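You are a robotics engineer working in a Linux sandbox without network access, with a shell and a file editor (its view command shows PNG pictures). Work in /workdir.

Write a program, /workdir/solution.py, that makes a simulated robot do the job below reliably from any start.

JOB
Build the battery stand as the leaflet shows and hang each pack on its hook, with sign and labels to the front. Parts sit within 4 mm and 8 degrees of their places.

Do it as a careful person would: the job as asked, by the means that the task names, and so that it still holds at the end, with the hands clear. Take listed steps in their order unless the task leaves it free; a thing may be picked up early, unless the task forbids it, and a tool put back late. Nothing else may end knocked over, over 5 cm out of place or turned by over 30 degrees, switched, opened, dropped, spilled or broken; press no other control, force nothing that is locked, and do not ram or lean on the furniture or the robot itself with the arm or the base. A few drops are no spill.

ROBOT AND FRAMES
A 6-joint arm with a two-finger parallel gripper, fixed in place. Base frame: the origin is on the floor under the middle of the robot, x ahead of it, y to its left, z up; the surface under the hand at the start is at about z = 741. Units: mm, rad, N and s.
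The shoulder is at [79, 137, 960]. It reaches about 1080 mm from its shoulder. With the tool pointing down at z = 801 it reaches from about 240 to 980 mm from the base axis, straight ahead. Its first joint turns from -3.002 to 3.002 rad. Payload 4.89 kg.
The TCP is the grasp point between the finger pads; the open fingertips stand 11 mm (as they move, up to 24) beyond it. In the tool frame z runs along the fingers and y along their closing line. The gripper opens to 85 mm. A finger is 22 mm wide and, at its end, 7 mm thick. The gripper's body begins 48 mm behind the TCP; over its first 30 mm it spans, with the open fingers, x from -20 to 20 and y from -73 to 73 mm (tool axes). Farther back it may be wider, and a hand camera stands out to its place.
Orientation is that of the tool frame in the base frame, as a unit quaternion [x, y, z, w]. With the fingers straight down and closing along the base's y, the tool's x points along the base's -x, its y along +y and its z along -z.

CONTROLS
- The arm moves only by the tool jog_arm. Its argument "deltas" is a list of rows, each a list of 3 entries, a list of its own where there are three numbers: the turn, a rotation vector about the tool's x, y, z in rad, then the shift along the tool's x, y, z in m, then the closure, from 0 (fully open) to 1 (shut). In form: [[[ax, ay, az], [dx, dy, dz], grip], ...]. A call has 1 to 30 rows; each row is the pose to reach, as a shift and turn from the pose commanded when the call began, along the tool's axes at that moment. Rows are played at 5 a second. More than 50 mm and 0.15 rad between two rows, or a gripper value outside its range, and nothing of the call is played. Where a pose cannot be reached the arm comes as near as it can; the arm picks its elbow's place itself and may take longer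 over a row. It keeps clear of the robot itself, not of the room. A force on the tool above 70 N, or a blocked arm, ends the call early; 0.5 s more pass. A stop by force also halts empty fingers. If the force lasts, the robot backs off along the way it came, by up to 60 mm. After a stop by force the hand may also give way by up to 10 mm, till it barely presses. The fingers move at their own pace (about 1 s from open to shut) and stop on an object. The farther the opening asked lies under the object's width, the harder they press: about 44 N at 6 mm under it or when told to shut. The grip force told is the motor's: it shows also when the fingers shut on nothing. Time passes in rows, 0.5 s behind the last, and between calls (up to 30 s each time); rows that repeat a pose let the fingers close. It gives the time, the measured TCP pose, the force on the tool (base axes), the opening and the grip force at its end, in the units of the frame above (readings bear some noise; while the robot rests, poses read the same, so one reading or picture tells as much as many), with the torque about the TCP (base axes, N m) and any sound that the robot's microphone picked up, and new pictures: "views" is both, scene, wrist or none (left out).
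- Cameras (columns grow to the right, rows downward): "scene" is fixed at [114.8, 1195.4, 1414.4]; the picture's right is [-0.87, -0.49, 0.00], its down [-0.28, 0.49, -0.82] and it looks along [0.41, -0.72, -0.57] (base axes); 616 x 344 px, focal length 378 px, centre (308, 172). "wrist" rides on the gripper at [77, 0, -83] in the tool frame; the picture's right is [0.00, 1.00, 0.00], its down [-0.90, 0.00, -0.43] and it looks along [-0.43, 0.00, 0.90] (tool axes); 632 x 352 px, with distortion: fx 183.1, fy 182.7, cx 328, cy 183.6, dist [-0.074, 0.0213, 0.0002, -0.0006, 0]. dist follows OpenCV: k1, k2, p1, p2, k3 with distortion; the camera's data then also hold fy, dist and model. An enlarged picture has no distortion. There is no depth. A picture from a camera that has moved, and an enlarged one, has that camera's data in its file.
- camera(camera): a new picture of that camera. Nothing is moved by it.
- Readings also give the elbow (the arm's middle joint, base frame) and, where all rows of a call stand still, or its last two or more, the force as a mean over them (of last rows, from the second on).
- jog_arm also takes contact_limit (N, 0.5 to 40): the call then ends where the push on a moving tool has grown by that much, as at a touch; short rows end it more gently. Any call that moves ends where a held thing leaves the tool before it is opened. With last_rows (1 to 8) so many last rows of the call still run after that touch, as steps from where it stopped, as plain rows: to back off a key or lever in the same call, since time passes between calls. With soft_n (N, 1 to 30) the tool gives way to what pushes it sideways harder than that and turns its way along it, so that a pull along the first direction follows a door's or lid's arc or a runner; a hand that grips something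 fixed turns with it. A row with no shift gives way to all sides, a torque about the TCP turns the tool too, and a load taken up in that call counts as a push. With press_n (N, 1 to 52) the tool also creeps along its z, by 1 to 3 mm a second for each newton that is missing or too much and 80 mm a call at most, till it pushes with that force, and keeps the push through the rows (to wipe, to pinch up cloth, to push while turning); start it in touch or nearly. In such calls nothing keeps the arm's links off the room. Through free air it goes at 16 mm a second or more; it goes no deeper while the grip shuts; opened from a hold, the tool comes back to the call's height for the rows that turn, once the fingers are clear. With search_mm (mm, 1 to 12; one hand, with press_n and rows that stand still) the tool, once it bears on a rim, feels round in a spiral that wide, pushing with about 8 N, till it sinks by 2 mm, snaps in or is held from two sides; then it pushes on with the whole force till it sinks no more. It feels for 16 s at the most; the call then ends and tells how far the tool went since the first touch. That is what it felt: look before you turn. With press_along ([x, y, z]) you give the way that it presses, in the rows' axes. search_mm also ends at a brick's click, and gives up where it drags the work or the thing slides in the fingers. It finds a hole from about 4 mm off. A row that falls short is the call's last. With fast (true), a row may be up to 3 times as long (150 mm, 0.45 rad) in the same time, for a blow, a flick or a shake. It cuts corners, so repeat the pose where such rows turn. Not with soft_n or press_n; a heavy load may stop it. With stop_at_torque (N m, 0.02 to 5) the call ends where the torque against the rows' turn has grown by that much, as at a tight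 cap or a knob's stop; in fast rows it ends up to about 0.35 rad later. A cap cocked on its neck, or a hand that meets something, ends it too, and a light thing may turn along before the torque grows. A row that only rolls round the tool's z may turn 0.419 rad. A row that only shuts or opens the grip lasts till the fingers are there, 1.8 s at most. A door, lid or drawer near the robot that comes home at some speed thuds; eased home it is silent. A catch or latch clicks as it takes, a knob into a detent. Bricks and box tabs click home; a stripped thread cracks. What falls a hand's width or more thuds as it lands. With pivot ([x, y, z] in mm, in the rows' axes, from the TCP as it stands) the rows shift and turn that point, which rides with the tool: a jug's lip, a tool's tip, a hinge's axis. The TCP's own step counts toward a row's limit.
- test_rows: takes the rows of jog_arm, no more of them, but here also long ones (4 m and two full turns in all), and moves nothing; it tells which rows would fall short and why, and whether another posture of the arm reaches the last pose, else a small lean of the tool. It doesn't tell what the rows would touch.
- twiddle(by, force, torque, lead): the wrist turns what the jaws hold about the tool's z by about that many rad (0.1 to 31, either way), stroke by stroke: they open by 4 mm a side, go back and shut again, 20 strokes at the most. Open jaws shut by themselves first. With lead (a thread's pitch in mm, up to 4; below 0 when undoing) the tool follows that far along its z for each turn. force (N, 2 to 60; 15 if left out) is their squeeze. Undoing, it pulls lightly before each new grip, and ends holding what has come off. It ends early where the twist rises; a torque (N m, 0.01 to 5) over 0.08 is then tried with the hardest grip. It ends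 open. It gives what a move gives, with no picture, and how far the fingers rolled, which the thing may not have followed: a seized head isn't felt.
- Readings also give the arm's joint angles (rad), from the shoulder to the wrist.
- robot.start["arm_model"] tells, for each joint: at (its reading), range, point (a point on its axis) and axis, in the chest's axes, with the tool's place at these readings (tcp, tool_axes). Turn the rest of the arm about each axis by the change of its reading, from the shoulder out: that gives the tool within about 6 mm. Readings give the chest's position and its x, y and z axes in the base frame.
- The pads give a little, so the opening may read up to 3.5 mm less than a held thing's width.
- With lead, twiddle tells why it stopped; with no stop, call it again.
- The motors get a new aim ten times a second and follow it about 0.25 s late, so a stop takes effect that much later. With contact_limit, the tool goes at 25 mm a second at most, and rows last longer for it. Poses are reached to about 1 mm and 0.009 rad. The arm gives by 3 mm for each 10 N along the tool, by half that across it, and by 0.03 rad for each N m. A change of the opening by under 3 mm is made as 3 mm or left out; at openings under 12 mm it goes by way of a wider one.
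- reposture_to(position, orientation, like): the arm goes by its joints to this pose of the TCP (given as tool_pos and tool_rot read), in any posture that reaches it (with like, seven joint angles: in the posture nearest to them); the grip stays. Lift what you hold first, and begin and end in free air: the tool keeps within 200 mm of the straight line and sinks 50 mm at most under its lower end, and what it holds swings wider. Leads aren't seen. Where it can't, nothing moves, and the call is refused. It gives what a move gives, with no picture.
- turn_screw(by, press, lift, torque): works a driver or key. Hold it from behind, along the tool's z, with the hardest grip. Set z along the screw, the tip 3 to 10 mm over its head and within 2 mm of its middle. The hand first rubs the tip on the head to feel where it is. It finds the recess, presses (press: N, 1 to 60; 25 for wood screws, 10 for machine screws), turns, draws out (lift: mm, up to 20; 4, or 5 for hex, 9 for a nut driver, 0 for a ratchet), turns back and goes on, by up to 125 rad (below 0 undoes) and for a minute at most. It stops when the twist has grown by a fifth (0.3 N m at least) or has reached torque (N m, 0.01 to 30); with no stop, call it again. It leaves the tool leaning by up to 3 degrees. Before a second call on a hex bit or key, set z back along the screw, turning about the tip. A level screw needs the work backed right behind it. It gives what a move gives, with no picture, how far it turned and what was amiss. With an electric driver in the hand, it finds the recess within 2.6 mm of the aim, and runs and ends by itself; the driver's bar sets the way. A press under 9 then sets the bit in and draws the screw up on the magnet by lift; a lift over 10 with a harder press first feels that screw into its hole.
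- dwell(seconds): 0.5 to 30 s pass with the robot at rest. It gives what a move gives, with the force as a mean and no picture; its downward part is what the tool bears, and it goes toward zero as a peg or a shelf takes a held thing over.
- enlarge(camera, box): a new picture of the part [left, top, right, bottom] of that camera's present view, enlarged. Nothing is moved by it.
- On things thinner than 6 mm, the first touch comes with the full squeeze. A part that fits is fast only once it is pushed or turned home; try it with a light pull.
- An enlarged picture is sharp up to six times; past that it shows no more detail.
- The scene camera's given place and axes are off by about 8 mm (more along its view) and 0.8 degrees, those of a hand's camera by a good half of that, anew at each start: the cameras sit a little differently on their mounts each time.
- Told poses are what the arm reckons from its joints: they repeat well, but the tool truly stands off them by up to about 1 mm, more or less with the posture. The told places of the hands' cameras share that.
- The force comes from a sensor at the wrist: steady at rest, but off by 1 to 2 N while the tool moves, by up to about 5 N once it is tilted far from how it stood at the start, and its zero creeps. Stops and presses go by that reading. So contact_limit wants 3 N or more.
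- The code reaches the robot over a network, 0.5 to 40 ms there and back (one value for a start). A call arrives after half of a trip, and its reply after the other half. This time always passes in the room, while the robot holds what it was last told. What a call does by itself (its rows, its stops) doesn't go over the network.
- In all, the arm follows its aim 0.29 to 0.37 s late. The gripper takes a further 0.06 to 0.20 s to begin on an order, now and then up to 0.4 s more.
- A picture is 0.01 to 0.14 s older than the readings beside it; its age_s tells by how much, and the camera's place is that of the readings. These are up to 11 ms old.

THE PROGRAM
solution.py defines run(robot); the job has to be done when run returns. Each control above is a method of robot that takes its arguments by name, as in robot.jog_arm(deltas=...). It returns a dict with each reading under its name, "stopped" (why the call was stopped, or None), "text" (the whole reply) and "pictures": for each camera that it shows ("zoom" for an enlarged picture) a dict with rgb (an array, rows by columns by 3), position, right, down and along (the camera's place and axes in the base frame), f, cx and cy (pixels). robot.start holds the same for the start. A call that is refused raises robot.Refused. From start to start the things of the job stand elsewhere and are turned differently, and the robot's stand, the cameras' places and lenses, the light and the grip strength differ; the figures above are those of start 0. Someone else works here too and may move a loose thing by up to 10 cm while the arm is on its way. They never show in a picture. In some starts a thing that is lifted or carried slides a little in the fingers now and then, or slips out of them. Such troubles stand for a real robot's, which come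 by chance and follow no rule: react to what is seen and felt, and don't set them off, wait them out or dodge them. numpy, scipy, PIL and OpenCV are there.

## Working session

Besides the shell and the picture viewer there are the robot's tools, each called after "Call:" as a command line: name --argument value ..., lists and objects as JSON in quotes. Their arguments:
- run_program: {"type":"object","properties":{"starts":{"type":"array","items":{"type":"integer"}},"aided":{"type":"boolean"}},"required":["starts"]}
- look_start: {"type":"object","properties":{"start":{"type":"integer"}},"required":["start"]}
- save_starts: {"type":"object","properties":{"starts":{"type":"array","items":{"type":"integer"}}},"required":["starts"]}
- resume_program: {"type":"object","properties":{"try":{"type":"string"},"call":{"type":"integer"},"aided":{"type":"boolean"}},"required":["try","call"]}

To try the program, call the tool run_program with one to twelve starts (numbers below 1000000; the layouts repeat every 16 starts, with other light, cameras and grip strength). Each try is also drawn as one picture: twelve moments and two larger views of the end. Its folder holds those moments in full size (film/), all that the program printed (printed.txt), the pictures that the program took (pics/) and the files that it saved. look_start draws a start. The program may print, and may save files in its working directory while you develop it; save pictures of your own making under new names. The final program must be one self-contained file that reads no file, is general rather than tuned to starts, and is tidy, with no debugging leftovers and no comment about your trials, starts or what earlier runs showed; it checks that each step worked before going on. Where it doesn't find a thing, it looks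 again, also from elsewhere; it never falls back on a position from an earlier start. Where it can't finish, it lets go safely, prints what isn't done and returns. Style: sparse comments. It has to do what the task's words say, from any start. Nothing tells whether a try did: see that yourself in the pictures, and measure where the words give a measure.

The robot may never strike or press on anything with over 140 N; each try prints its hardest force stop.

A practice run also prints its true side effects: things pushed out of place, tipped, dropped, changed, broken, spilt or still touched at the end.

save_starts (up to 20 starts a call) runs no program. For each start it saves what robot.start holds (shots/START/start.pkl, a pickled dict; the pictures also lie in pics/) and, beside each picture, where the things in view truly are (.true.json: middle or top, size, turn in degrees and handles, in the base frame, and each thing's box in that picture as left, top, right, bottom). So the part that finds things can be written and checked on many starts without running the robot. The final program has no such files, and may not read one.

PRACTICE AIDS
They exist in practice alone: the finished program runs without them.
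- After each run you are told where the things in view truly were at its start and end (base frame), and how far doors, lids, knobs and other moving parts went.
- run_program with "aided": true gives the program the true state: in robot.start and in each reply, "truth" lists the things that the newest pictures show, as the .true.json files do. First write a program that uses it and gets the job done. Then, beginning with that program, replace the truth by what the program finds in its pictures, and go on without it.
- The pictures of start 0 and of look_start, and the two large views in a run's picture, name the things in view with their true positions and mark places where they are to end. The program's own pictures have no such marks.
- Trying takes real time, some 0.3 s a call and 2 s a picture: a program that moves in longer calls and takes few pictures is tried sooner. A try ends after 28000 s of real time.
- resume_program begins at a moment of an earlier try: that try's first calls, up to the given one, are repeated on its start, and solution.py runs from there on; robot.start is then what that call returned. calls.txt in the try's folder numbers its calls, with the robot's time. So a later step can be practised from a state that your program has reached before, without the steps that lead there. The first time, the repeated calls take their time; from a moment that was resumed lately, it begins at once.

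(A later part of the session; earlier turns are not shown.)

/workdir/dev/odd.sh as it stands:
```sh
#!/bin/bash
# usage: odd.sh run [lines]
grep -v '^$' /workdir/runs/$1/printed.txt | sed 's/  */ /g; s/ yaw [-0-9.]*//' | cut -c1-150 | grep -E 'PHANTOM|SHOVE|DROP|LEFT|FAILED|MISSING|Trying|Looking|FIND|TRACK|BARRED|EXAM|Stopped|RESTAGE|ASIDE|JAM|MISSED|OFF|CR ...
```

Call:
run_program --starts '[0,1,2,3,4,5,6,7,8,9,10,11]' --aided true

```text
start 0: the program ran to its end; ended at 1384 s after 846 calls; force stops 0; side effects: none; picture: runs/023_start0/film.png
truly, at the start (base frame, mm): stand foot middle [438.0, 508.0, 764.0], turned 0.0 degrees; forked post middle [547.0, 773.0, 831.0], turned -91.0 degrees; forked post middle [545.0, 679.0, 831.0], turned -91.0 degrees; cross bar middle [431.0, 728.0, 761.0], turned -91.0 degrees; header sign middle [489.0, 727.0, 780.0], turned -91.0 degrees; display hook middle [485.0, 250.0, 774.0], turned -86.0 degrees; battery pack middle [581.0, 183.0, 792.0], turned -86.0 degrees; display hook middle [491.0, 177.0, 774.0], turned -86.0 degrees; battery pack middle [587.0, 110.0, 792.0], turned -86.0 degrees; display hook middle [496.0, 103.0, 774.0], turned -86.0 degrees; battery pack middle [576.0, 257.0, 792.0], turned -86.0 degrees; hook and battery board middle [529.0, 180.0, 760.0], turned -86.0 degrees
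truly, at the end (base frame, mm): stand foot middle [438.0, 508.0, 764.0], turned 0.0 degrees; forked post middle [344.0, 536.0, 835.0], turned 180.0 degrees; forked post middle [533.0, 535.0, 835.0], turned 180.0 degrees; cross bar middle [439.0, 535.0, 894.0], turned 180.0 degrees; header sign middle [437.0, 533.0, 934.0], turned 0.0 degrees; display hook middle [384.0, 510.0, 894.0], turned 0.0 degrees; battery pack middle [384.0, 505.0, 852.0], turned -1.0 degrees; display hook middle [439.0, 510.0, 894.0], turned 0.0 degrees; battery pack middle [439.0, 506.0, 852.0], turned 0.0 degrees; display hook middle [493.0, 509.0, 894.0], turned 0.0 degrees; battery pack middle [493.0, 506.0, 852.0], turned 0.0 degrees; hook and battery board middle [530.0, 180.0, 760.0], turned -86.0 degrees

start 1: the program ran to its end; ended at 3483 s after 1750 calls; force stops 0; side effects: none; picture: runs/023_start1/film.png
truly, at the start (base frame, mm): stand foot middle [496.0, 434.0, 760.0], turned -50.0 degrees; forked post middle [671.0, 748.0, 828.0], turned -101.0 degrees; forked post middle [652.0, 652.0, 828.0], turned -101.0 degrees; cross bar middle [545.0, 723.0, 756.0], turned -101.0 degrees; header sign middle [604.0, 711.0, 776.0], turned -101.0 degrees; display hook middle [540.0, 246.0, 770.0], turned -94.0 degrees; battery pack middle [629.0, 165.0, 788.0], turned -94.0 degrees; display hook middle [535.0, 170.0, 770.0], turned -94.0 degrees; battery pack middle [624.0, 89.0, 788.0], turned -94.0 degrees; display hook middle [530.0, 94.0, 770.0], turned -94.0 degrees; battery pack middle [633.0, 240.0, 788.0], turned -94.0 degrees; hook and battery board middle [575.0, 168.0, 756.0], turned -94.0 degrees
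truly, at the end (base frame, mm): stand foot middle [488.0, 453.0, 760.0], turned -51.0 degrees; forked post middle [572.0, 395.0, 832.0], turned -51.0 degrees; forked post middle [448.0, 548.0, 832.0], turned -51.0 degrees; cross bar middle [494.0, 491.0, 909.0], turned -51.0 degrees; header sign middle [507.0, 390.0, 846.0], turned -108.0 degrees; display hook middle [439.0, 517.0, 900.0], turned -51.0 degrees; battery pack middle [437.0, 514.0, 857.0], turned -48.0 degrees; display hook middle [474.0, 476.0, 910.0], turned -51.0 degrees; battery pack middle [488.0, 485.0, 868.0], turned -47.0 degrees; display hook middle [509.0, 433.0, 920.0], turned -51.0 degrees; battery pack middle [523.0, 442.0, 878.0], turned -50.0 degrees; hook and battery board middle [574.0, 168.0, 756.0], turned -94.0 degrees

start 2: the program ran to its end; ended at 990 s after 663 calls; force stops 0; side effects: none; picture: runs/023_start2/film.png
truly, at the start (base frame, mm): stand foot middle [546.0, 248.0, 756.0], turned 132.0 degrees; forked post middle [690.0, 582.0, 826.0], turned -98.0 degrees; forked post middle [677.0, 484.0, 826.0], turned -98.0 degrees; cross bar middle [588.0, 397.0, 745.0], turned 175.0 degrees; header sign middle [625.0, 541.0, 773.0], turned -98.0 degrees; display hook middle [534.0, 35.0, 767.0], turned -88.0 degrees; battery pack middle [630.0, -39.0, 785.0], turned -88.0 degrees; display hook middle [536.0, -42.0, 767.0], turned -88.0 degrees; battery pack middle [632.0, -116.0, 785.0], turned -88.0 degrees; display hook middle [538.0, -118.0, 767.0], turned -88.0 degrees; battery pack middle [628.0, 38.0, 785.0], turned -88.0 degrees; hook and battery board middle [576.0, -41.0, 752.0], turned -88.0 degrees
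truly, at the end (base frame, mm): stand foot middle [546.0, 248.0, 756.0], turned 132.0 degrees; forked post middle [591.0, 156.0, 830.0], turned 132.0 degrees; forked post middle [459.0, 302.0, 830.0], turned -48.0 degrees; cross bar middle [526.0, 230.0, 892.0], turned 132.0 degrees; header sign middle [527.0, 231.0, 933.0], turned 132.0 degrees; display hook middle [583.0, 205.0, 892.0], turned 132.0 degrees; battery pack middle [587.0, 208.0, 848.0], turned 132.0 degrees; display hook middle [545.0, 247.0, 892.0], turned 132.0 degrees; battery pack middle [549.0, 250.0, 848.0], turned 132.0 degrees; display hook middle [507.0, 289.0, 892.0], turned 132.0 degrees; battery pack middle [511.0, 292.0, 848.0], turned 131.0 degrees

start 3: the program ran to its end; ended at 1170 s after 739 calls; force stops 0; side effects: none; picture: runs/023_start3/film.png
truly, at the start (base frame, mm): stand foot middle [565.0, 221.0, 754.0], turned 129.0 degrees; forked post middle [432.0, 561.0, 822.0], turned -47.0 degrees; forked post middle [498.0, 490.0, 822.0], turned -47.0 degrees; cross bar middle [379.0, 446.0, 751.0], turned -47.0 degrees; header sign middle [423.0, 486.0, 771.0], turned -47.0 degrees; display hook middle [731.0, 104.0, 765.0], turned -47.0 degrees; battery pack middle [850.0, 112.0, 782.0], turned -47.0 degrees; display hook middle [782.0, 49.0, 765.0], turned -47.0 degrees; battery pack middle [901.0, 57.0, 782.0], turned -47.0 degrees; display hook middle [833.0, -6.0, 765.0], turned -47.0 degrees; battery pack middle [799.0, 167.0, 782.0], turned -47.0 degrees; frame parts board middle [423.0, 486.0, 748.0], turned -47.0 degrees; stand leaflet middle [559.0, 668.0, 863.0], turned -49.0 degrees
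truly, at the end (base frame, mm): stand foot middle [565.0, 221.0, 754.0], turned 129.0 degrees; forked post middle [604.0, 129.0, 826.0], turned -51.0 degrees; forked post middle [482.0, 278.0, 826.0], turned -51.0 degrees; cross bar middle [544.0, 204.0, 887.0], turned -51.0 degrees; header sign middle [545.0, 205.0, 928.0], turned 129.0 degrees; display hook middle [599.0, 177.0, 887.0], turned 129.0 degrees; battery pack middle [603.0, 179.0, 844.0], turned 129.0 degrees; display hook middle [564.0, 220.0, 887.0], turned 129.0 degrees; battery pack middle [567.0, 222.0, 844.0], turned 129.0 degrees; display hook middle [528.0, 263.0, 887.0], turned 129.0 degrees; battery pack middle [532.0, 265.0, 844.0], turned 129.0 degrees

start 4: the program ran to its end; ended at 3986 s after 1787 calls; force stops 0; side effects: none; picture: runs/023_start4/film.png
truly, at the start (base frame, mm): stand foot middle [412.0, 454.0, 766.0], turned -58.0 degrees; forked post middle [262.0, 787.0, 836.0], turned -47.0 degrees; forked post middle [330.0, 714.0, 836.0], turned -47.0 degrees; cross bar middle [207.0, 668.0, 762.0], turned -47.0 degrees; header sign middle [252.0, 710.0, 783.0], turned -47.0 degrees; display hook middle [594.0, 304.0, 776.0], turned -44.0 degrees; battery pack middle [716.0, 319.0, 795.0], turned -44.0 degrees; display hook middle [650.0, 250.0, 776.0], turned -44.0 degrees; battery pack middle [772.0, 265.0, 795.0], turned -44.0 degrees; display hook middle [705.0, 196.0, 776.0], turned -44.0 degrees; battery pack middle [660.0, 373.0, 795.0], turned -44.0 degrees
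truly, at the end (base frame, mm): stand foot middle [412.0, 454.0, 766.0], turned -58.0 degrees; forked post middle [490.0, 386.0, 840.0], turned -58.0 degrees; forked post middle [385.0, 554.0, 840.0], turned -58.0 degrees; cross bar middle [438.0, 470.0, 903.0], turned -58.0 degrees; header sign middle [252.0, 710.0, 783.0], turned -47.0 degrees; display hook middle [384.0, 505.0, 905.0], turned -59.0 degrees; battery pack middle [716.0, 319.0, 795.0], turned -44.0 degrees; display hook middle [649.0, 250.0, 776.0], turned -44.0 degrees; battery pack middle [772.0, 265.0, 795.0], turned -44.0 degrees; display hook middle [705.0, 196.0, 776.0], turned -44.0 degrees; battery pack middle [660.0, 373.0, 795.0], turned -44.0 degrees; hook and battery board middle [678.0, 280.0, 762.0], turned -44.0 degrees

start 5: the program ran to its end; ended at 1388 s after 790 calls; force stops 0; side effects: none; picture: runs/023_start5/film.png
truly, at the start (base frame, mm): stand foot middle [529.0, 340.0, 756.0], turned 80.0 degrees; forked post middle [581.0, 674.0, 823.0], turned -87.0 degrees; forked post middle [587.0, 580.0, 823.0], turned -87.0 degrees; cross bar middle [469.0, 620.0, 753.0], turned -87.0 degrees; header sign middle [528.0, 624.0, 772.0], turned -87.0 degrees; display hook middle [500.0, 131.0, 766.0], turned -89.0 degrees; battery pack middle [593.0, 60.0, 783.0], turned -89.0 degrees; display hook middle [502.0, 58.0, 766.0], turned -89.0 degrees; battery pack middle [595.0, -14.0, 783.0], turned -89.0 degrees; display hook middle [504.0, -16.0, 766.0], turned -89.0 degrees; battery pack middle [591.0, 133.0, 783.0], turned -89.0 degrees; hook and battery board middle [541.0, 59.0, 752.0], turned -89.0 degrees
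truly, at the end (base frame, mm): stand foot middle [529.0, 340.0, 756.0], turned 80.0 degrees; forked post middle [486.0, 252.0, 827.0], turned -100.0 degrees; forked post middle [518.0, 438.0, 827.0], turned -100.0 degrees; cross bar middle [503.0, 345.0, 886.0], turned -100.0 degrees; header sign middle [504.0, 344.0, 926.0], turned 80.0 degrees; display hook middle [518.0, 286.0, 886.0], turned 80.0 degrees; battery pack middle [522.0, 285.0, 844.0], turned 80.0 degrees; display hook middle [527.0, 340.0, 886.0], turned 80.0 degrees; battery pack middle [531.0, 339.0, 844.0], turned 80.0 degrees; display hook middle [536.0, 394.0, 886.0], turned 80.0 degrees; battery pack middle [540.0, 393.0, 844.0], turned 80.0 degrees

start 6: the program ran to its end; ended at 1714 s after 964 calls; force stops 0; side effects: none; picture: runs/023_start6/film.png
truly, at the start (base frame, mm): stand foot middle [663.0, 211.0, 766.0], turned 23.0 degrees; forked post middle [792.0, 540.0, 835.0], turned -86.0 degrees; forked post middle [798.0, 443.0, 835.0], turned -86.0 degrees; cross bar middle [677.0, 484.0, 763.0], turned -86.0 degrees; header sign middle [737.0, 488.0, 783.0], turned -86.0 degrees; display hook middle [669.0, 6.0, 776.0], turned -94.0 degrees; battery pack middle [757.0, -76.0, 794.0], turned -94.0 degrees; display hook middle [664.0, -70.0, 776.0], turned -94.0 degrees; battery pack middle [752.0, -152.0, 794.0], turned -94.0 degrees; display hook middle [658.0, -146.0, 776.0], turned -94.0 degrees; battery pack middle [762.0, 0.0, 794.0], turned -94.0 degrees; frame parts board middle [737.0, 488.0, 759.0], turned -86.0 degrees
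truly, at the end (base frame, mm): stand foot middle [663.0, 211.0, 766.0], turned 23.0 degrees; forked post middle [563.0, 199.0, 839.0], turned -157.0 degrees; forked post middle [742.0, 274.0, 839.0], turned -157.0 degrees; cross bar middle [653.0, 236.0, 900.0], turned -157.0 degrees; header sign middle [654.0, 235.0, 941.0], turned 23.0 degrees; display hook middle [611.0, 190.0, 900.0], turned 23.0 degrees; battery pack middle [612.0, 186.0, 857.0], turned 22.0 degrees; display hook middle [662.0, 212.0, 900.0], turned 23.0 degrees; battery pack middle [663.0, 207.0, 857.0], turned 23.0 degrees; display hook middle [715.0, 234.0, 900.0], turned 23.0 degrees; battery pack middle [716.0, 230.0, 857.0], turned 23.0 degrees

start 7: the program ran to its end; ended at 1196 s after 744 calls; force stops 0; side effects: none; picture: runs/023_start7/film.png
truly, at the start (base frame, mm): stand foot middle [603.0, 443.0, 754.0], turned 20.0 degrees; forked post middle [669.0, 737.0, 819.0], turned -87.0 degrees; forked post middle [674.0, 645.0, 819.0], turned -87.0 degrees; cross bar middle [559.0, 685.0, 750.0], turned -87.0 degrees; header sign middle [616.0, 688.0, 769.0], turned -87.0 degrees; display hook middle [586.0, 200.0, 764.0], turned -88.0 degrees; battery pack middle [678.0, 132.0, 781.0], turned -88.0 degrees; display hook middle [589.0, 128.0, 764.0], turned -88.0 degrees; battery pack middle [681.0, 59.0, 781.0], turned -88.0 degrees; display hook middle [592.0, 56.0, 764.0], turned -88.0 degrees; battery pack middle [675.0, 204.0, 781.0], turned -88.0 degrees; hook and battery board middle [627.0, 130.0, 750.0], turned -88.0 degrees
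truly, at the end (base frame, mm): stand foot middle [603.0, 443.0, 754.0], turned 20.0 degrees; forked post middle [506.0, 437.0, 823.0], turned -160.0 degrees; forked post middle [681.0, 500.0, 823.0], turned -160.0 degrees; cross bar middle [594.0, 468.0, 881.0], turned -160.0 degrees; header sign middle [593.0, 467.0, 921.0], turned 20.0 degrees; display hook middle [551.0, 427.0, 882.0], turned 20.0 degrees; battery pack middle [553.0, 423.0, 841.0], turned 20.0 degrees; display hook middle [602.0, 445.0, 882.0], turned 20.0 degrees; battery pack middle [604.0, 441.0, 841.0], turned 20.0 degrees; display hook middle [653.0, 463.0, 882.0], turned 20.0 degrees; battery pack middle [654.0, 458.0, 841.0], turned 19.0 degrees; hook and battery board middle [627.0, 130.0, 750.0], turned -88.0 degrees

start 8: the program ran to its end; ended at 1048 s after 699 calls; force stops 0; side effects: none; picture: runs/023_start8/film.png
truly, at the start (base frame, mm): stand foot middle [216.0, 609.0, 766.0], turned 51.0 degrees; forked post middle [61.0, 920.0, 832.0], turned -48.0 degrees; forked post middle [122.0, 850.0, 832.0], turned -48.0 degrees; cross bar middle [7.0, 810.0, 763.0], turned -48.0 degrees; header sign middle [50.0, 848.0, 782.0], turned -48.0 degrees; display hook middle [333.0, 478.0, 776.0], turned -53.0 degrees; battery pack middle [448.0, 473.0, 793.0], turned -53.0 degrees; display hook middle [376.0, 420.0, 776.0], turned -53.0 degrees; battery pack middle [491.0, 415.0, 793.0], turned -53.0 degrees; display hook middle [420.0, 362.0, 776.0], turned -53.0 degrees; battery pack middle [405.0, 531.0, 793.0], turned -53.0 degrees; hook and battery board middle [407.0, 443.0, 762.0], turned -53.0 degrees; frame parts board middle [50.0, 848.0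, 760.0], turned -48.0 degrees
truly, at the end (base frame, mm): stand foot middle [216.0, 609.0, 766.0], turned 51.0 degrees; forked post middle [136.0, 554.0, 835.0], turned -129.0 degrees; forked post middle [253.0, 698.0, 835.0], turned -129.0 degrees; cross bar middle [195.0, 626.0, 894.0], turned -129.0 degrees; header sign middle [196.0, 625.0, 933.0], turned 51.0 degrees; display hook middle [181.0, 569.0, 894.0], turned 51.0 degrees; battery pack middle [184.0, 567.0, 853.0], turned 52.0 degrees; display hook middle [214.0, 610.0, 894.0], turned 51.0 degrees; battery pack middle [218.0, 608.0, 853.0], turned 51.0 degrees; display hook middle [248.0, 653.0, 894.0], turned 51.0 degrees; battery pack middle [251.0, 650.0, 853.0], turned 51.0 degrees; hook and battery board middle [407.0, 443.0, 762.0], turned -53.0 degrees

start 9: the program ran to its end; ended at 836 s after 613 calls; force stops 0; side effects: none; picture: runs/023_start9/film.png
truly, at the start (base frame, mm): stand foot middle [470.0, -357.0, 770.0], turned -122.0 degrees; forked post middle [788.0, -197.0, 836.0], turned -134.0 degrees; forked post middle [723.0, -265.0, 836.0], turned -134.0 degrees; cross bar middle [673.0, -152.0, 767.0], turned -134.0 degrees; header sign middle [715.0, -192.0, 786.0], turned -134.0 degrees; display hook middle [340.0, -505.0, 780.0], turned -136.0 degrees; battery pack middle [351.0, -620.0, 797.0], turned -136.0 degrees; display hook middle [288.0, -556.0, 780.0], turned -136.0 degrees; battery pack middle [299.0, -671.0, 797.0], turned -136.0 degrees; display hook middle [236.0, -607.0, 780.0], turned -136.0 degrees; battery pack middle [403.0, -569.0, 797.0], turned -136.0 degrees; hook and battery board middle [315.0, -584.0, 766.0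], turned -136.0 degrees
truly, at the end (base frame, mm): stand foot middle [470.0, -357.0, 770.0], turned -122.0 degrees; forked post middle [444.0, -450.0, 840.0], turned -122.0 degrees; forked post middle [542.0, -292.0, 840.0], turned -122.0 degrees; cross bar middle [492.0, -370.0, 899.0], turned -122.0 degrees; header sign middle [491.0, -370.0, 938.0], turned -122.0 degrees; display hook middle [500.0, -311.0, 899.0], turned -122.0 degrees; battery pack middle [496.0, -309.0, 857.0], turned -121.0 degrees; display hook middle [471.0, -357.0, 899.0], turned -122.0 degrees; battery pack middle [469.0, -355.0, 857.0], turned -122.0 degrees; display hook middle [442.0, -403.0, 899.0], turned -122.0 degrees; battery pack middle [439.0, -401.0, 857.0], turned -122.0 degrees; frame parts board middle [715.0, -192.0, 763.0], turned -134.0 degrees

start 10: the program ran to its end; ended at 1750 s after 1002 calls; force stops 0; side effects: none; picture: runs/023_start10/film.png
truly, at the start (base frame, mm): stand foot middle [483.0, 360.0, 773.0], turned -41.0 degrees; forked post middle [542.0, 703.0, 840.0], turned -94.0 degrees; forked post middle [536.0, 608.0, 840.0], turned -94.0 degrees; cross bar middle [423.0, 663.0, 769.0], turned -94.0 degrees; header sign middle [482.0, 660.0, 789.0], turned -94.0 degrees; display hook middle [489.0, 167.0, 783.0], turned -92.0 degrees; battery pack middle [579.0, 90.0, 800.0], turned -92.0 degrees; display hook middle [487.0, 93.0, 783.0], turned -92.0 degrees; battery pack middle [577.0, 16.0, 800.0], turned -92.0 degrees; display hook middle [485.0, 18.0, 783.0], turned -92.0 degrees; battery pack middle [581.0, 165.0, 800.0], turned -92.0 degrees; hook and battery board middle [527.0, 92.0, 769.0], turned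 -92.0 degrees
truly, at the end (base frame, mm): stand foot middle [483.0, 360.0, 773.0], turned -41.0 degrees; forked post middle [573.0, 319.0, 844.0], turned 139.0 degrees; forked post middle [429.0, 444.0, 844.0], turned -41.0 degrees; cross bar middle [500.0, 381.0, 904.0], turned 139.0 degrees; header sign middle [500.0, 379.0, 944.0], turned -41.0 degrees; display hook middle [442.0, 398.0, 904.0], turned -41.0 degrees; battery pack middle [439.0, 394.0, 862.0], turned -41.0 degrees; display hook middle [483.0, 362.0, 904.0], turned -41.0 degrees; battery pack middle [480.0, 358.0, 862.0], turned -41.0 degrees; display hook middle [525.0, 326.0, 904.0], turned -41.0 degrees; battery pack middle [522.0, 323.0, 862.0], turned -41.0 degrees; hook and battery board middle [527.0, 92.0, 769.0], turned -92.0 degrees

start 11: the program ran to its end; ended at 1189 s after 769 calls; force stops 0; side effects: none; picture: runs/023_start11/film.png
truly, at the start (base frame, mm): stand foot middle [582.0, 237.0, 760.0], turned 33.0 degrees; forked post middle [765.0, 566.0, 826.0], turned -96.0 degrees; forked post middle [755.0, 473.0, 826.0], turned -96.0 degrees; cross bar middle [631.0, 513.0, 757.0], turned 85.0 degrees; header sign middle [704.0, 525.0, 776.0], turned -96.0 degrees; display hook middle [619.0, 52.0, 770.0], turned -101.0 degrees; battery pack middle [693.0, -37.0, 787.0], turned -101.0 degrees; display hook middle [605.0, -19.0, 770.0], turned -101.0 degrees; battery pack middle [678.0, -108.0, 787.0], turned -101.0 degrees; display hook middle [591.0, -91.0, 770.0], turned -101.0 degrees; battery pack middle [707.0, 34.0, 787.0], turned -101.0 degrees
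truly, at the end (base frame, mm): stand foot middle [582.0, 237.0, 760.0], turned 33.0 degrees; forked post middle [490.0, 208.0, 830.0], turned -147.0 degrees; forked post middle [645.0, 311.0, 830.0], turned -147.0 degrees; cross bar middle [569.0, 259.0, 888.0], turned 33.0 degrees; header sign middle [568.0, 258.0, 928.0], turned 33.0 degrees; display hook middle [537.0, 209.0, 889.0], turned 33.0 degrees; battery pack middle [539.0, 205.0, 847.0], turned 34.0 degrees; display hook middle [582.0, 239.0, 889.0], turned 33.0 degrees; battery pack middle [584.0, 234.0, 847.0], turned 33.0 degrees; display hook middle [627.0, 268.0, 889.0], turned 33.0 degrees; battery pack middle [629.0, 265.0, 847.0], turned 33.0 degrees; hook and battery board middle [642.0, -27.0, 757.0], turned -101.0 degrees
```

```bash
cd /workdir; for s in 0 2 3 5 6 7 8 9 10 11; do echo "== $s"; dev/odd.sh 023_start$s 60 | grep -v -E 'Trying again: the .* slipped|FIND' | cut -c1-120; done
```

```text
== 0
[233] DROP hook [ 61.3 -259.7 204.7]
[234] SOUND heard thud
[264] EXAMINE hook [566.5 310.3 752.4] 0.48 [557. 298. 775.4][146.2 -47.4 -11.9] ERR [-0.6 0.4 -0.1] tilt 152.7/153
[264] RESTAGE hook [-0. 0.5 -0.9] [148.3 44.2 14.4]
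[286] LEFT [-1. 0. 0.] [483.2 163.3 11.2]
[597] DROP sign [ 50.4 219.3 267.3]
[598] SOUND heard thud
[631] EXAMINE sign [383. 725.6 750.3] 0.71 [414.7 726. 754.7][ 76.4 -76. -64.2] ERR [0.2 0.5 0.7] tilt 99.5/99
[631] RESTAGE sign [ 0. 1. -0.2] [-278.6 -108.3 11.6]
[653] LEFT [-0. 1. -0.] [ 106.1 -174. 7.4]
[667] measure sign 0.67 MISSING ERR [0.2 0.2 0.3] tilt 90.2/92 mark -0.24
[676] EXAMINE sign [345.8 337.3 745.2] 0.76 [347.7 305. 746.4][ 4.5 -127.5 -122.9] ERR [ 0.6 0.2 -0.2] tilt 92.1/92
[676] RESTAGE sign [ 0. 1. -0.] [ 106.6 -174.3 7.4]
[700] LEFT [-1. -0. -0.] [ 63.5 123.8 105.4]
[714] measure sign 0.12 MISSING ERR [-98.5 -35.3 82.8] tilt 90.2/92 BIG mark -0.76
[724] EXAMINE sign [639.6 401.5 843.2] 0.78 [744.4 396.2 746.7][ -37.7 -107.1 102.8] ERR [ 0.2 -0.4 0.8] tilt 92.3/92
[724] RESTAGE sign [ 0. -1. -0.] [ 99.6 206.1 7.6]
[746] LEFT [ 1. -0. -0.] [ 63.6 123.8 104.5]
[775] confirm post 0.00 FAILED ERR [-1.1 -0.3 -0.1] tilt 1.0/1
[787] TRACK foot [0. 0. 0.][0. 0. 0.] ERR [0.1 0.3 0.6] tilt 0.0/0
The stand is built and the packs hang on their hooks.
== 2
[60] DROP post [ 17.4 -128.3 164.3]
[91] EXAMINE post [628.7 346.5 816.1] 0.70 [628.3 346. 731.5][ 0. 0.2 22.3] ERR [-1.3 0.6 -0.7] tilt 0.2/0
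[145] DROP post [ 98. 29.9 164.5]
[174] EXAMINE post [457.9 300.5 828.4] 0.58 [458.6 301. 743.5][ -0.2 0.2 131.7] ERR [-0.2 0.8 -0.7] tilt 0.2/0
[196] measure cross bar 0.16 MISSING ERR [-145. -45.6 7.3] tilt 0.0/0 BIG 
[208] TRACK board [-3. 0.8 -1.6][0. 0. 0.1] ERR [-0.3 -1. -1.8] tilt 0.0/0
[214] measure cross bar 0.18 MISSING ERR [-148. -44.6 5.6] tilt 0.0/0 BIG 
[224] EXAMINE cross bar [563.8 549.6 750.6] 0.42 [586.6 393.2 731.7][-8.9 0.4 -4.9] ERR [-1.1 -1.8 -0.5] tilt 8.9/0
The stand is built and the packs hang on their hooks.
== 3
[60] DROP post [-29.6 -2.7 262.8]
[61] SOUND heard thud
[91] EXAMINE post [584. 199.7 826.5] 0.76 [584.4 199.7 741.9][ 0.1 0. 138.9] ERR [ 0.2 0.6 -0.1] tilt 0.1/0
[330] DROP hook [-226.8 -67.7 207.2]
[359] EXAMINE hook [792. 135.4 771.5] 0.54 [785.1 146. 744.8][ -29.3 111.1 -111. ] ERR [ 0.5 -0.3 0.5] tilt 90.1/90
[359] RESTAGE hook [ 0. -1. -0.] [226.4 24.7 41.9]
[383] LEFT [ 0. -1. 0.] [-483.1 -191.6 34.5]
[396] RESTAGE hook [-0. -1. -0.] [-483.6 -192.2 34.2]
[422] LEFT [0. 0. 1.] [ 290.3 -233.5 15.4]
The stand is built and the packs hang on their hooks.
== 5
[383] DROP green pack [-218. -116.2 231.9]
[414] EXAMINE green pack [718.3 54.8 741.8] 0.80 [677.7 70.2 742.1][-59.5 84.6 -83.4] ERR [-0. -1.3 -0.8] tilt 91.0/90
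[414] RESTAGE green pack [ 0. -1. -0.] [288.5 179.6 7.4]
[436] LEFT [ 0. -1. -0.] [-165.6 -223.2 6.7]
[448] RESTAGE green pack [-0. -1. 0.] [-165.9 -223.4 6. ]
[469] LEFT [0. 0. 1.] [-165.9 -222.8 42.2]
[563] DROP blue pack [-181.9 -92.6 232.8]
[564] SOUND heard thud
[595] EXAMINE blue pack [674.6 345.9 742. ] 0.81 [715.1 362.1 741.7][-51.6 -87.9 82.8] ERR [-0.3 0.3 0.6] tilt 90.1/92
[595] RESTAGE blue pack [ 0.1 -1. -0. ] [ -1.7 144. 7.8]
[595] SHOVE blue pack
[603] LEFT [ 0.1 -1. -0. ] [ 54.1 174.4 8.3]
[619] EXAMINE blue pack [707.4 289.4 742.1] 0.73 [710.4 377.6 746.5][ -3.2 -131.9 119.1] ERR [ 0.9 -1.2 0.3] tilt 95.8/9
[619] RESTAGE blue pack [ 0. -1. -0.1] [ 9. 176.2 8.3]
[645] LEFT [-0. 0. 1.] [-166.3 -223.3 41.9]
The stand is built and the packs hang on their hooks.
== 6
[57] DROP post [-97.1 29.1 163.3]
[87] EXAMINE post [562.1 199.2 838.7] 0.61 [561.6 199.3 754.1][-0.2 0.1 22.1] ERR [-0.4 -0.3 -0.2] tilt 0.2/0
[120] DROP post [214.8 162.3 163. ]
[150] EXAMINE post [797.5 443.3 834.1] 0.62 [797.4 443. 749.7][ 0. 0.2 96.8] ERR [ 0.2 0.4 -0.6] tilt 0.1/0
[384] STOPPED stopped in row 18: the held thing left the tool; the commanded pose is now the measured one [ 0.5 0.1 -1. 
[384] SOUND heard thud
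[413] EXAMINE orange pack [666.9 29.8 759.7] 0.85 [650.3 -11.9 756.9][-88.4 16.9 -17.3] ERR [-1.2 -0.2 -0.1] tilt 89.6/9
[413] RESTAGE orange pack [ 0. -1. 0.] [181.8 -44.3 16.8]
[438] LEFT [ 0. -1. 0.] [ 473.8 -203.6 10.1]
[451] RESTAGE orange pack [-0. -1. -0.] [ 472.1 -206.5 10.1]
[455] confirm orange pack 0.76 FAILED ERR [-1.2 -0.4 -3.6] tilt 92.2/90 BIG
[485] SOUND heard thud
[487] LEFT [0. 0. 1.] [-189.3 -223.4 45.5]
[500] measure orange pack 0.07 MISSING ERR [ 0. -56.9 35.9] tilt 0.0/90 BIG mark -0.01
[510] EXAMINE orange pack [510.2 410.5 785.9] 0.85 [610.7 404.6 748.9][ 66.4 -70.6 -72.1] ERR [-0.1 0. 0.8] tilt 88.5/90
[510] RESTAGE orange pack [0. 1. 0.] [-189.3 -167.2 9.7]
[534] LEFT [-0. -0. 1.] [ 473.4 -203.1 46.4]
[559] STOPPED stopped in row 11: the held thing left the tool; the commanded pose is now the measured one [ 0.7 -0.2 -0.
[559] SOUND heard thud
[589] EXAMINE orange pack [ 560.6 -136.9 786.3] 0.98 [ 559.9 -136.9 742.4][ -0.3 0.2 -54. ] ERR [-0.7 -0.5 -0.1] tilt 0.
[604] STOPPED stopped in row 10: the held thing left the tool; the commanded pose is now the measured one [ 0.9 0.2 -1.1
[604] SOUND heard thud
[634] EXAMINE orange pack [512.8 -34. 750.6] 0.94 [554.8 -19.3 750.3][-58.9 -83.6 83.2] ERR [ 0.2 -0.1 1.2] tilt 90.2/90
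[634] RESTAGE orange pack [ 0. -1. -0.] [ 254.4 -194.3 9.7]
[655] LEFT [-0. -1. -0.] [ 473.1 -202.7 9.5]
[669] RESTAGE orange pack [-0. -1. 0.] [ 473.4 -203. 9.4]
[692] LEFT [0. 0. 1.] [-189. -223.1 46.1]
The stand is built and the packs hang on their hooks.
== 7
[318] DROP orange pack [ -35.4 -318.2 231.3]
[319] SOUND heard thud
[349] EXAMINE orange pack [677.7 138.5 785. ] 0.96 [678.8 117.2 749.3][-23.1 -24. -86.3] ERR [ 0.4 0.1 -0.1] tilt 30.1/3
[424] DROP green pack [ -43.6 -356.5 231.1]
[425] SOUND heard thud, thud
[457] EXAMINE green pack [754.8 12.5 737. ] 0.87 [750.6 -30.2 739.6][-91.1 3.6 -3.9] ERR [ 0.2 -0.7 0.2] tilt 91.1/90
[457] RESTAGE green pack [ 0. -1. -0.] [402.7 119.9 11.3]
[474] STOPPED stopped in row 19: the held thing left the tool; the commanded pose is now the measured one [-1.1 -0.4 1.2
[474] SOUND heard thud
[505] EXAMINE green pack [861.7 184.5 737. ] 0.90 [901.9 172. 739.2][-77.3 -56.7 56.5] ERR [-0.4 -0.7 -0.4] tilt 90.6/90
[505] RESTAGE green pack [-0. -1. -0.] [233. 231. 11.2]
[532] LEFT [0. 0. 1.] [-189.2 -223.5 45.1]
The stand is built and the packs hang on their hooks.
== 8
[190] DROP hook [-45.7 -41.9 201.9]
[191] SOUND heard thud
[220] EXAMINE hook [231. 550.6 765.2] 0.41 [219.7 575.8 755.3][12.6 3.7 24. ] ERR [ 0. 0.1 -0.7] tilt 13.0/12
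[366] DROP orange pack [ 10. -174.8 230.4]
[367] SOUND heard thud
[397] EXAMINE orange pack [485.8 516.7 761. ] 0.95 [500. 555.8 750.7][ -18. -102.5 127.5] ERR [0.1 0.2 0.4] tilt 77.6/77
[397] RESTAGE orange pack [-0. -1. 0.2] [264.2 111.3 15.4]
[421] LEFT [0. 0. 1.] [-166.1 -223.5 36.2]
[433] measure orange pack 0.33 MISSING ERR [-1.4 2.6 -5.3] tilt 0.1/0 BIG mark 0.88
[443] EXAMINE orange pack [-50. 617.8 780.7] 0.96 [-51.4 614.9 743.1][ -0.1 -0. -35.2] ERR [-0.3 -0.3 -0.3] tilt 0.1/0
The stand is built and the packs hang on their hooks.
== 9
[100] DROP post [-92.8 27.4 158.4]
[130] EXAMINE post [ 544.2 -291.2 839.6] 0.58 [ 543.4 -292.6 758.4][-0. 0. 57.7] ERR [-0.3 -0.7 -0. ] tilt 0.0/0
[164] DROP cross bar [-146.2 63.9 248. ]
[165] SOUND heard thud
[196] EXAMINE cross bar [ 603.9 -267.7 771.4] 0.64 [ 602.5 -266.9 756.9][ -5.1 8. -128. ] ERR [-0.1 -0.3 0.4] tilt 7.6/8
The stand is built and the packs hang on their hooks.
== 10
[148] DROP cross bar [ -0.2 28.7 251.4]
[180] EXAMINE cross bar [501.8 382.7 904.6] 0.54 [501.6 382.8 892.5][ -0.2 -0.4 139. ] ERR [0.2 0.5 1.3] tilt 0.3/0
[217] DROP hook [-56.9 3.3 206.4]
[246] EXAMINE hook [701.9 483.9 765.5] 0.13 [662.4 484.3 754.6][15.4 2.8 94.4] ERR [ 45.7 -276.6 -98.9] tilt 13.9/2 BIG
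[267] EXAMINE hook [637. 490. 782.7] 0.07 [677.4 492.1 751.9][ 2.3 -26. 90.2] ERR [ 25.7 -210.5 -214.5] tilt 23.5/2 BIG
[277] EXAMINE hook [664.4 475.8 775.1] 0.12 [639.5 480.9 753.6][-77.3 16.6 22.2] ERR [249.1 37.9 58.4] tilt 78.4/2 BIG
[297] EXAMINE hook [607.5 866.8 760.5] 0.19 [630.8 857.5 803.8][ 92.5 -15.4 9.2] ERR [ 119.1 -193.7 -447.4] tilt 93.6/2 
[307] EXAMINE hook [633.9 905.4 798.4] 0.22 [612.6 839.7 753.4][-83.1 -12.8 -6.6] ERR [157.1 210.2 419.4] tilt 84.0/2 BI
[326] EXAMINE hook [575.1 267.6 760.2] 0.11 [554.8 252.8 779.7][ 19.6 48.5 133.4] ERR [ 51. -154.2 117.2] tilt 40.5/2 BI
[336] EXAMINE hook [582.5 150.3 796.6] 0.13 [600.3 121.6 765.4][17.4 7.8 -7. ] ERR [110.2 12.4 0.8] tilt 19.0/2 BIG
Trying again: the hook is nowhere to be seen.
[363] EXAMINE hook [625.5 614.3 763.7] 0.19 [631.9 591.4 756.9][-92.2 4.2 10.9] ERR [224. 80.2 194.8] tilt 92.1/2 BIG
[373] EXAMINE hook [624.6 660.6 760.2] 0.21 [664.9 615.9 827. ][ 7.1 121.6 125.7] ERR [-194.6 -111.4 251.4] tilt 88.1/2 
[393] EXAMINE hook [638.5 489.2 782.5] 0.10 [641.7 477.4 757.6][-88.8 17. 26.2] ERR [250.7 11.3 68.5] tilt 89.4/2 BIG
[403] EXAMINE hook [664.8 475.9 775.2] 0.11 [638.2 507.5 757.3][ 28.5 -122.2 109.7] ERR [-246.8 41. -65.3] tilt 96.8/2 B
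[423] EXAMINE hook [607.3 863.6 762.5] 0.24 [608.3 827.7 760.4][ 15.2 -22.3 -173.1] ERR [-183.6 -465.1 -50. ] tilt 17.7/
[433] EXAMINE hook [630.6 913.4 776.5] 0.19 [609.5 841.3 770.1][ 16. -37.3 -167.2] ERR [-218.7 -463.8 37.9] tilt 27.2/2 
[452] EXAMINE hook [576.3 268.5 761.7] 0.14 [544.5 242.7 753.3][ 4.9 7. 140.5] ERR [ 50.5 -179.3 -0.9] tilt 6.6/2 BIG
[461] EXAMINE hook [536.5 60.6 782.1] 0.18 [581.5 84.8 825.7][93.9 -2. -0.6] ERR [94.3 16.4 16.1] tilt 93.9/2 BIG
Trying again: the hook is nowhere to be seen.
[488] EXAMINE hook [624.3 659.6 760.4] 0.12 [650.9 615.4 778.7][-89.9 7.1 9.8] ERR [234. 58.6 222.6] tilt 90.0/2 BIG
[499] EXAMINE hook [624.9 612.8 767. ] 0.11 [628.8 605.9 759.8][ 12.5 -30.6 -170.6] ERR [-192.2 -253.4 -81.9] tilt 21.9/
[520] EXAMINE hook [638.7 490.2 782.5] 0.06 [695.6 487.8 765.6][ 31.5 5.8 -86.1] ERR [ -2.7 175.2 -211.9] tilt 29.0/2 BI
[530] EXAMINE hook [664.4 476.2 774.9] 0.15 [631.7 566.9 761.5][20.4 18.3 -2.1] ERR [ 227.8 100. -115.1] tilt 27.4/2 BIG
[550] EXAMINE hook [607.2 867.2 760.4] 0.15 [606.1 840.1 750. ][ -4.1 -3.1 -175.9] ERR [-200.1 -457.7 -118. ] tilt 3.3/2
[559] EXAMINE hook [620.7 897.5 784. ] 0.20 [606.6 884.5 762.3][ 16.5 -12.2 0.5] ERR [ 119.6 392.7 -291.3] tilt 20.5/2 B
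[579] EXAMINE hook [582.9 149.4 797.4] 0.12 [591.6 175.8 772.1][ 15. 19.2 -16.4] ERR [78.6 82. 8.1] tilt 24.3/2 BIG
[588] EXAMINE hook [570.8 261.9 759.5] 0.14 [547.9 237.7 766.7][ 0.7 33.9 139.1] ERR [ 38.8 -168.2 67.1] tilt 25.9/2 BIG
Trying again: the hook is nowhere to be seen.
[616] EXAMINE hook [625.3 610.2 765.5] 0.18 [632.4 591.3 758.6][-92.5 3.6 10.9] ERR [224.5 78.9 194. ] tilt 92.4/2 BIG
[626] EXAMINE hook [624.3 659.1 760.7] 0.12 [651.3 615.7 778. ][-96.7 6.8 9.4] ERR [231.3 35.9 234.3] tilt 96.8/2 BIG
[646] EXAMINE hook [443.4 399.3 907.6] 0.56 [460.3 419.2 894.1][ 1.6 -1.3 -40.9] ERR [0.3 0.1 1.5] tilt 2.0/2
The stand is built and the packs hang on their hooks.
== 11
[132] measure cross bar 0.15 MISSING ERR [-18.5 13.6 0.7] tilt 0.0/0 BIG 
[143] TRACK board [0. 0. 0.][0. 0. 0.] ERR [ 1. -0.1 0.5] tilt 0.0/0
[149] measure cross bar 0.15 MISSING ERR [-18.5 13.6 0.7] tilt 0.0/0 BIG 
[159] EXAMINE cross bar [646.4 530. 757.7] 0.62 [631.4 512.7 745.5][-0.1 0. 84.8] ERR [-0.3 -0.4 1. ] tilt 0.1/0
[216] DROP hook [ -71.8 -175.4 202.2]
[217] SOUND heard thud
[246] EXAMINE hook [618.8 50. 771.7] 0.52 [643.5 45.2 757.9][ 1.7 -1.3 -101.3] ERR [1. 0. 0.1] tilt 1.9/1
[303] DROP hook [-122.3 -226.6 202.8]
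[304] SOUND heard thud
[333] EXAMINE hook [654.9 -23.4 778.9] 0.59 [643.7 -15.6 752.3][-48.3 95.5 -94.8] ERR [ 0.1 -1.9 0.5] tilt 90.4/90
[333] RESTAGE hook [ 0. -1. -0.] [270.6 15.2 38. ]
[354] LEFT [ 0. -1. -0.] [ 483.8 -170.8 30.8]
[367] RESTAGE hook [-0. -1. 0.] [ 484.5 -170.6 30.7]
[393] LEFT [ 0. -0. 1.] [-145. -233.4 12.6]
[712] lower left 14.8 [-0.6 -0.6 2.6] [0.03, 0.06, 0.0] JAM
[718] lower left 15.9 [-0.6 -0.7 1.4] [0.13, -0.16, 0.0] JAM
The stand is built and the packs hang on their hooks.
```

```bash
cd /workdir && for s in 2 11; do dev/odd.sh 020_start$s 6| cut -c1-120; done; for s in 1 4; do echo "== $s"; dev/odd.sh 023_start$s 44 | grep -v -E 'Trying again: the .* slipped|FIND' | cut -c1-130; done
```

```text
[133] measure cross bar 0.16 MISSING ERR [-145. -45.5 7.3] tilt 0.0/0 BIG 
[145] TRACK board [-2.7 0.7 -1.7][ 0. 0. -0.1] ERR [-0. -0.9 -1.8] tilt 0.0/0
[151] measure cross bar 0.18 MISSING ERR [-147.8 -45.2 5.7] tilt 0.0/0 BIG 
[151] FIND cross bar [563.8 549.6 750.7]
[161] EXAMINE cross bar [563.8 549.6 750.7] 0.35 [589.8 393.2 732. ][ 1.1 15.7 174.4] ERR [-2.2 1.3 -0.1] tilt 10.3/0 BI
[180] EXAMINE cross bar [592. 397.4 762.4] 0.42 [586.8 397.4 731.4][ 0.2 0. -4.7] ERR [-1.3 0.3 -0.4] tilt 0.2/0
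[136] measure cross bar 0.16 MISSING ERR [-18.8 14.1 0.7] tilt 0.0/0 BIG 
[147] TRACK board [0. 0. 0.][0. 0. 0.] ERR [0.9 0.4 0.4] tilt 0.0/0
[153] measure cross bar 0.15 MISSING ERR [-18.8 14.1 0.7] tilt 0.0/0 BIG 
[153] FIND cross bar [647. 530.2 757.7]
[163] EXAMINE cross bar [647. 530.2 757.7] 0.62 [631.5 512.8 745.7][ -0.1 -0.1 -95.1] ERR [0.2 0.5 1.3] tilt 0.1/0
The stand is built and the packs hang on their hooks.
== 1
[236] DROP hook [ -0.1 3.3 209.9]
[267] EXAMINE hook [545. 473.7 779.2] 0.18 [541.9 490.9 800.7][ 61.7 117.4 85.9] ERR [ 2.9 -91. 112.5] tilt 111.0/2 BIG
[277] EXAMINE hook [727.4 573.7 770.8] 0.12 [747.8 577.2 748.6][17.2 22.4 67.1] ERR [ 236.7 -243.2 -10.6] tilt 26.6/2 BIG
[296] EXAMINE hook [763. 573.8 747. ] 0.20 [740.2 581.7 762.8][-170.8 -1.8 49. ] ERR [ 279.4 -164.6 3.3] tilt 147.9/2 BIG
[306] EXAMINE hook [718.3 609.7 749.1] 0.15 [717.1 577.6 732.6][-11.6 4. 175.1] ERR [-182.9 -192.1 -169.5] tilt 8.0/2 BIG
[326] EXAMINE hook [734.2 866.8 751.3] 0.23 [748.4 906.8 740.5][-46.5 19.7 171.6] ERR [-185.5 -496.8 -165.5] tilt 32.8/2 BIG
[346] EXAMINE hook [573.4 325.7 745.4] 0.27 [633.7 269.3 756.2][ -3.5 -123.9 126.8] ERR [ -92.9 -16.5 -167.9] tilt 88.7/1 BIG
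[356] EXAMINE hook [574.8 116.2 762.8] 0.06 [612.5 52.8 749.1][ 127.2 -13.5 -119.5] ERR [ 32.4 6.8 -69. ] tilt 93.8/1 BIG
Trying again: the hook is nowhere to be seen.
[381] EXAMINE hook [726.4 574.1 766.9] 0.19 [777.6 582. 737.2][ 26.8 7.6 -88.1] ERR [ -64.4 208.3 -242.2] tilt 25.2/2 BIG
[391] EXAMINE hook [525.4 493.8 759.7] 0.11 [533.5 473.6 743.1][ 0.5 -2. -140.4] ERR [ -51.3 19.1 -139.5] tilt 1.6/2 BIG
[411] EXAMINE hook [498.5 435. 895.6] 0.62 [518.6 452.1 882. ][ 0.7 -0.6 -50. ] ERR [-0.6 0. -0.8] tilt 0.9/2
[446] STOPPED stopped in row 11: the held thing left the tool; the commanded pose is now the measured one [0.5 0.3 0.4]
[446] SOUND heard thud
[475] EXAMINE hook [588.8 172.6 778.5] 0.56 [578.1 163.9 749.7][-83.9 39.8 -39.9] ERR [ 0.1 -0.5 -0.5] tilt 90.3/90
[475] RESTAGE hook [ 0. -1. -0.] [269.1 10.9 42.9]
[475] SHOVE hook
[482] LEFT [ 0. -1. -0.] [244.5 9.8 42.9]
[497] EXAMINE hook [588.9 197.3 775.4] 0.49 [570.5 175.7 749.5][-74.9 61.2 -60.5] ERR [ 0.3 -0.2 -0.9] tilt 90.7/90
[497] RESTAGE hook [ 0. -1. -0.] [263.5 6.1 42.7]
[521] LEFT [ 0. -1. -0.] [-218.1 -233.5 34.5]
[535] RESTAGE hook [-0. -1. 0.] [-216.8 -233.3 34.9]
[559] LEFT [0. 0. 1.] [-217.3 -233. 15.5]
[808] DROP sign [-142.9 250.2 129.4]
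[840] EXAMINE sign [615.5 701.6 757.9] 0.90 [585.3 708.1 770. ][-78.7 95.2 -63.6] ERR [-0.1 1. -0.5] tilt 112.7/112
[840] RESTAGE sign [ 0. -0.9 -0.4] [-261.1 9.1 24.7]
[848] STOPPED stopped in row 1: the held thing left the tool; the commanded pose is now the measured one [-2.5 0.3 4. ]
Trying again: the fingers missed the sign.
[850] STOPPED stopped in row 6: the held thing left the tool; the commanded pose is now the measured one [ 0.3 1.2 -0.9]
[868] EXAMINE sign [615.1 702.1 757. ] 0.78 [603.2 701.2 770. ][-78.7 95.2 -63.7] ERR [-0.1 1. -0.5] tilt 112.7/112
[868] RESTAGE sign [ 0. -0.9 -0.4] [-255.1 27.4 24.7]
[889] lower left 3.5 [ 0.8 -2.6 0.3] [0.17, -0.09, -0.26] JAM
[892] LEFT [ 1. -0. -0.] [ 423.7 -173.4 110.5]
[906] measure sign 0.11 MISSING ERR [103. -67.5 22.6] tilt 90.1/92 BIG mark -0.93
== 4
[192] DROP hook [-57.6 2.4 244.1]
[223] EXAMINE hook [410.7 716.8 756.7] 0.09 [400.4 761.3 799.7][76.7 43.7 23.1] ERR [ 209.3 -70.7 -162.9] tilt 87.5/0 BIG
[233] EXAMINE hook [437.2 684.4 769.8] 0.10 [407.7 751.5 800. ][80.7 43.5 24.1] ERR [ 206.9 -89. -146.2] tilt 90.8/0 BIG
[254] EXAMINE hook [492.5 629.6 762.1] 0.10 [465.5 690.6 796.1][74.9 45.1 21.1] ERR [211. -68.1 -68.2] tilt 86.8/0 BIG
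[265] EXAMINE hook [462.9 661.2 760.1] 0.27 [456. 709.2 763.1][-17. 17.1 43.6] ERR [229.7 84.7 -30.1] tilt 23.5/0 BIG
[284] EXAMINE hook [255.6 885.9 752.9] 0.21 [234.6 903. 743.2][-0.1 12.4 43.4] ERR [ 197.6 352.6 -141.9] tilt 12.1/0 BIG
[295] EXAMINE hook [245.1 900.3 778.7] 0.17 [303.9 885.8 804.4][104.8 -45.7 -29.4] ERR [-333.1 -191.5 -138.9] tilt 112.3/0 BIG
[314] EXAMINE hook [872.5 97.3 773. ] 0.10 [875.4 79.6 749.6][ 36.7 58.8 -40.8] ERR [107.9 31.2 182.2] tilt 67.6/1 BIG
[323] EXAMINE hook [672.7 353.5 787.3] 0.21 [680.8 354. 763.4][-81. -37.3 36.1] ERR [97.5 -7.9 60.1] tilt 87.2/1 BIG
Trying again: the hook is nowhere to be seen.
[351] EXAMINE hook [435.2 687. 769.7] 0.25 [463.3 711.7 804.9][153.2 -20. -25.1] ERR [ 35.2 -266.3 0.3] tilt 150.2/0 BIG
[361] EXAMINE hook [403.7 727.7 754.7] 0.16 [428.5 706.4 751.8][ 35.8 -6.4 -128. ] ERR [-109.5 -174.9 -164.9] tilt 29.1/0 BIG
[381] EXAMINE hook [493.9 628.6 762.1] 0.09 [473. 678.3 802.4][ 32.2 -107.2 -89.6] ERR [-200.1 -84.7 84.7] tilt 95.7/0 BIG
[401] EXAMINE hook [245.1 903.2 778.7] 0.23 [235.8 901.5 744.1][ 0.4 13. 43.6] ERR [ 199.6 348.4 -143.7] tilt 12.7/0 BIG
[410] EXAMINE hook [254.5 886.4 753.5] 0.19 [304.2 885.3 803.6][106.4 -45.9 -28.8] ERR [-331. -197.9 -135.5] tilt 113.8/0 BIG
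[429] EXAMINE hook [515.1 423.4 754.1] 0.11 [525.2 392.1 752.2][ -25.9 -35.3 -137.2] ERR [-121.3 94.7 -149.5] tilt 33.6/0 BIG
[438] EXAMINE hook [870.2 89.3 759.1] 0.10 [872.8 66.1 750. ][-92. 20.2 -55.6] ERR [181.3 80.5 51.6] tilt 89.3/1 BIG
Trying again: the hook is nowhere to be seen.
[465] EXAMINE hook [405.9 715.2 779.8] 0.18 [448. 690.1 750.2][-95.3 -29.3 39.4] ERR [195. 86.2 121.8] tilt 96.9/0 BIG
[475] EXAMINE hook [440.1 686.6 761.8] 0.12 [448. 726.2 797.3][ 31.3 -95.3 -111.2] ERR [-191.2 -148.4 128.7] tilt 80.6/0 BIG
[496] EXAMINE hook [493.3 629.4 761.5] 0.11 [441.4 711.1 803.1][83.7 44.2 23.6] ERR [202.2 -93.4 -90. ] tilt 93.7/0 BIG
[515] EXAMINE hook [257. 884.1 754.2] 0.19 [305.8 830.2 747.2][ -1.8 -17.7 -134.4] ERR [-186.7 -337.2 -58.9] tilt 13.9/0 BIG
[526] EXAMINE hook [244.4 900.2 779.7] 0.18 [304.4 885.6 805.3][103.4 -47.8 -26.6] ERR [-338.4 -172.9 -144.8] tilt 112.2/0 BIG
[545] EXAMINE hook [868.9 104.7 772.3] 0.11 [891.9 32.8 797.6][ 62.9 83.2 119.4] ERR [-219.4 82. 60.2] tilt 80.5/1 BIG
[554] EXAMINE hook [509. 433.6 754.9] 0.13 [517.5 406.2 750.7][ -17. -24.8 -140.2] ERR [ -98. 94.3 -151.2] tilt 23.0/0 BIG
Trying again: the hook is nowhere to be seen.
[580] EXAMINE hook [442.5 687. 754.1] 0.07 [416.7 733.6 806. ][ 32. -103.9 -94.2] ERR [-194.3 -89.9 159.9] tilt 91.9/0 BIG
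[591] EXAMINE hook [406.9 717.9 764.8] 0.15 [448.2 689.7 750.4][-95.8 -28.7 39.5] ERR [195.4 83.5 123. ] tilt 97.2/0 BIG
[612] EXAMINE hook [493.6 629.4 760.5] 0.09 [519.7 615.3 747.6][ 38.5 15. -131.5] ERR [ -62.6 -12.6 -212.6] tilt 32.5/0 BIG
[623] EXAMINE hook [465.3 658.4 762. ] 0.28 [467.4 713.3 789. ][ 63.8 -150.1 25.1] ERR [-232.6 70.4 33.3] tilt 157.0/0 BIG
[643] EXAMINE hook [244.1 901.5 780.7] 0.23 [235.8 902.5 747.8][ 3.6 14.7 43. ] ERR [ 199.3 339.7 -162.1] tilt 14.8/0 BIG
[652] EXAMINE hook [255.2 886. 752.3] 0.19 [303.6 885.5 803.8][108.5 -43.3 -25.5] ERR [-319. -206.8 -150.9] tilt 115.2/0 BIG
[671] EXAMINE hook [512.8 427.6 754.4] 0.15 [507.6 368.8 749.4][13.3 1.9 32. ] ERR [-57.9 139.2 -50.1] tilt 13.2/1 BIG
[680] EXAMINE hook [696. 303.5 769.4] 0.29 [681.8 353.5 760.8][-84.4 -33.4 39.1] ERR [ 98.4 -15.4 61.1] tilt 88.5/1 BIG
Trying again: the hook is nowhere to be seen.
[707] EXAMINE hook [436.9 687.3 767.3] 0.11 [389. 759.9 800.6][74. 36.1 30.4] ERR [ 190.4 -77.3 -178.6] tilt 81.1/0 BIG
[717] EXAMINE hook [405.5 727.9 749.9] 0.16 [450.3 676.5 743.5][ -16. -18.7 -133.6] ERR [-206.5 -120.6 -77.7] tilt 19.3/0 BIG
[737] EXAMINE hook [496.4 625.2 766. ] 0.18 [524.1 610.8 747.3][-93.5 -23.2 47.1] ERR [212.5 75.1 -2.3] tilt 92.7/0 BIG
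```

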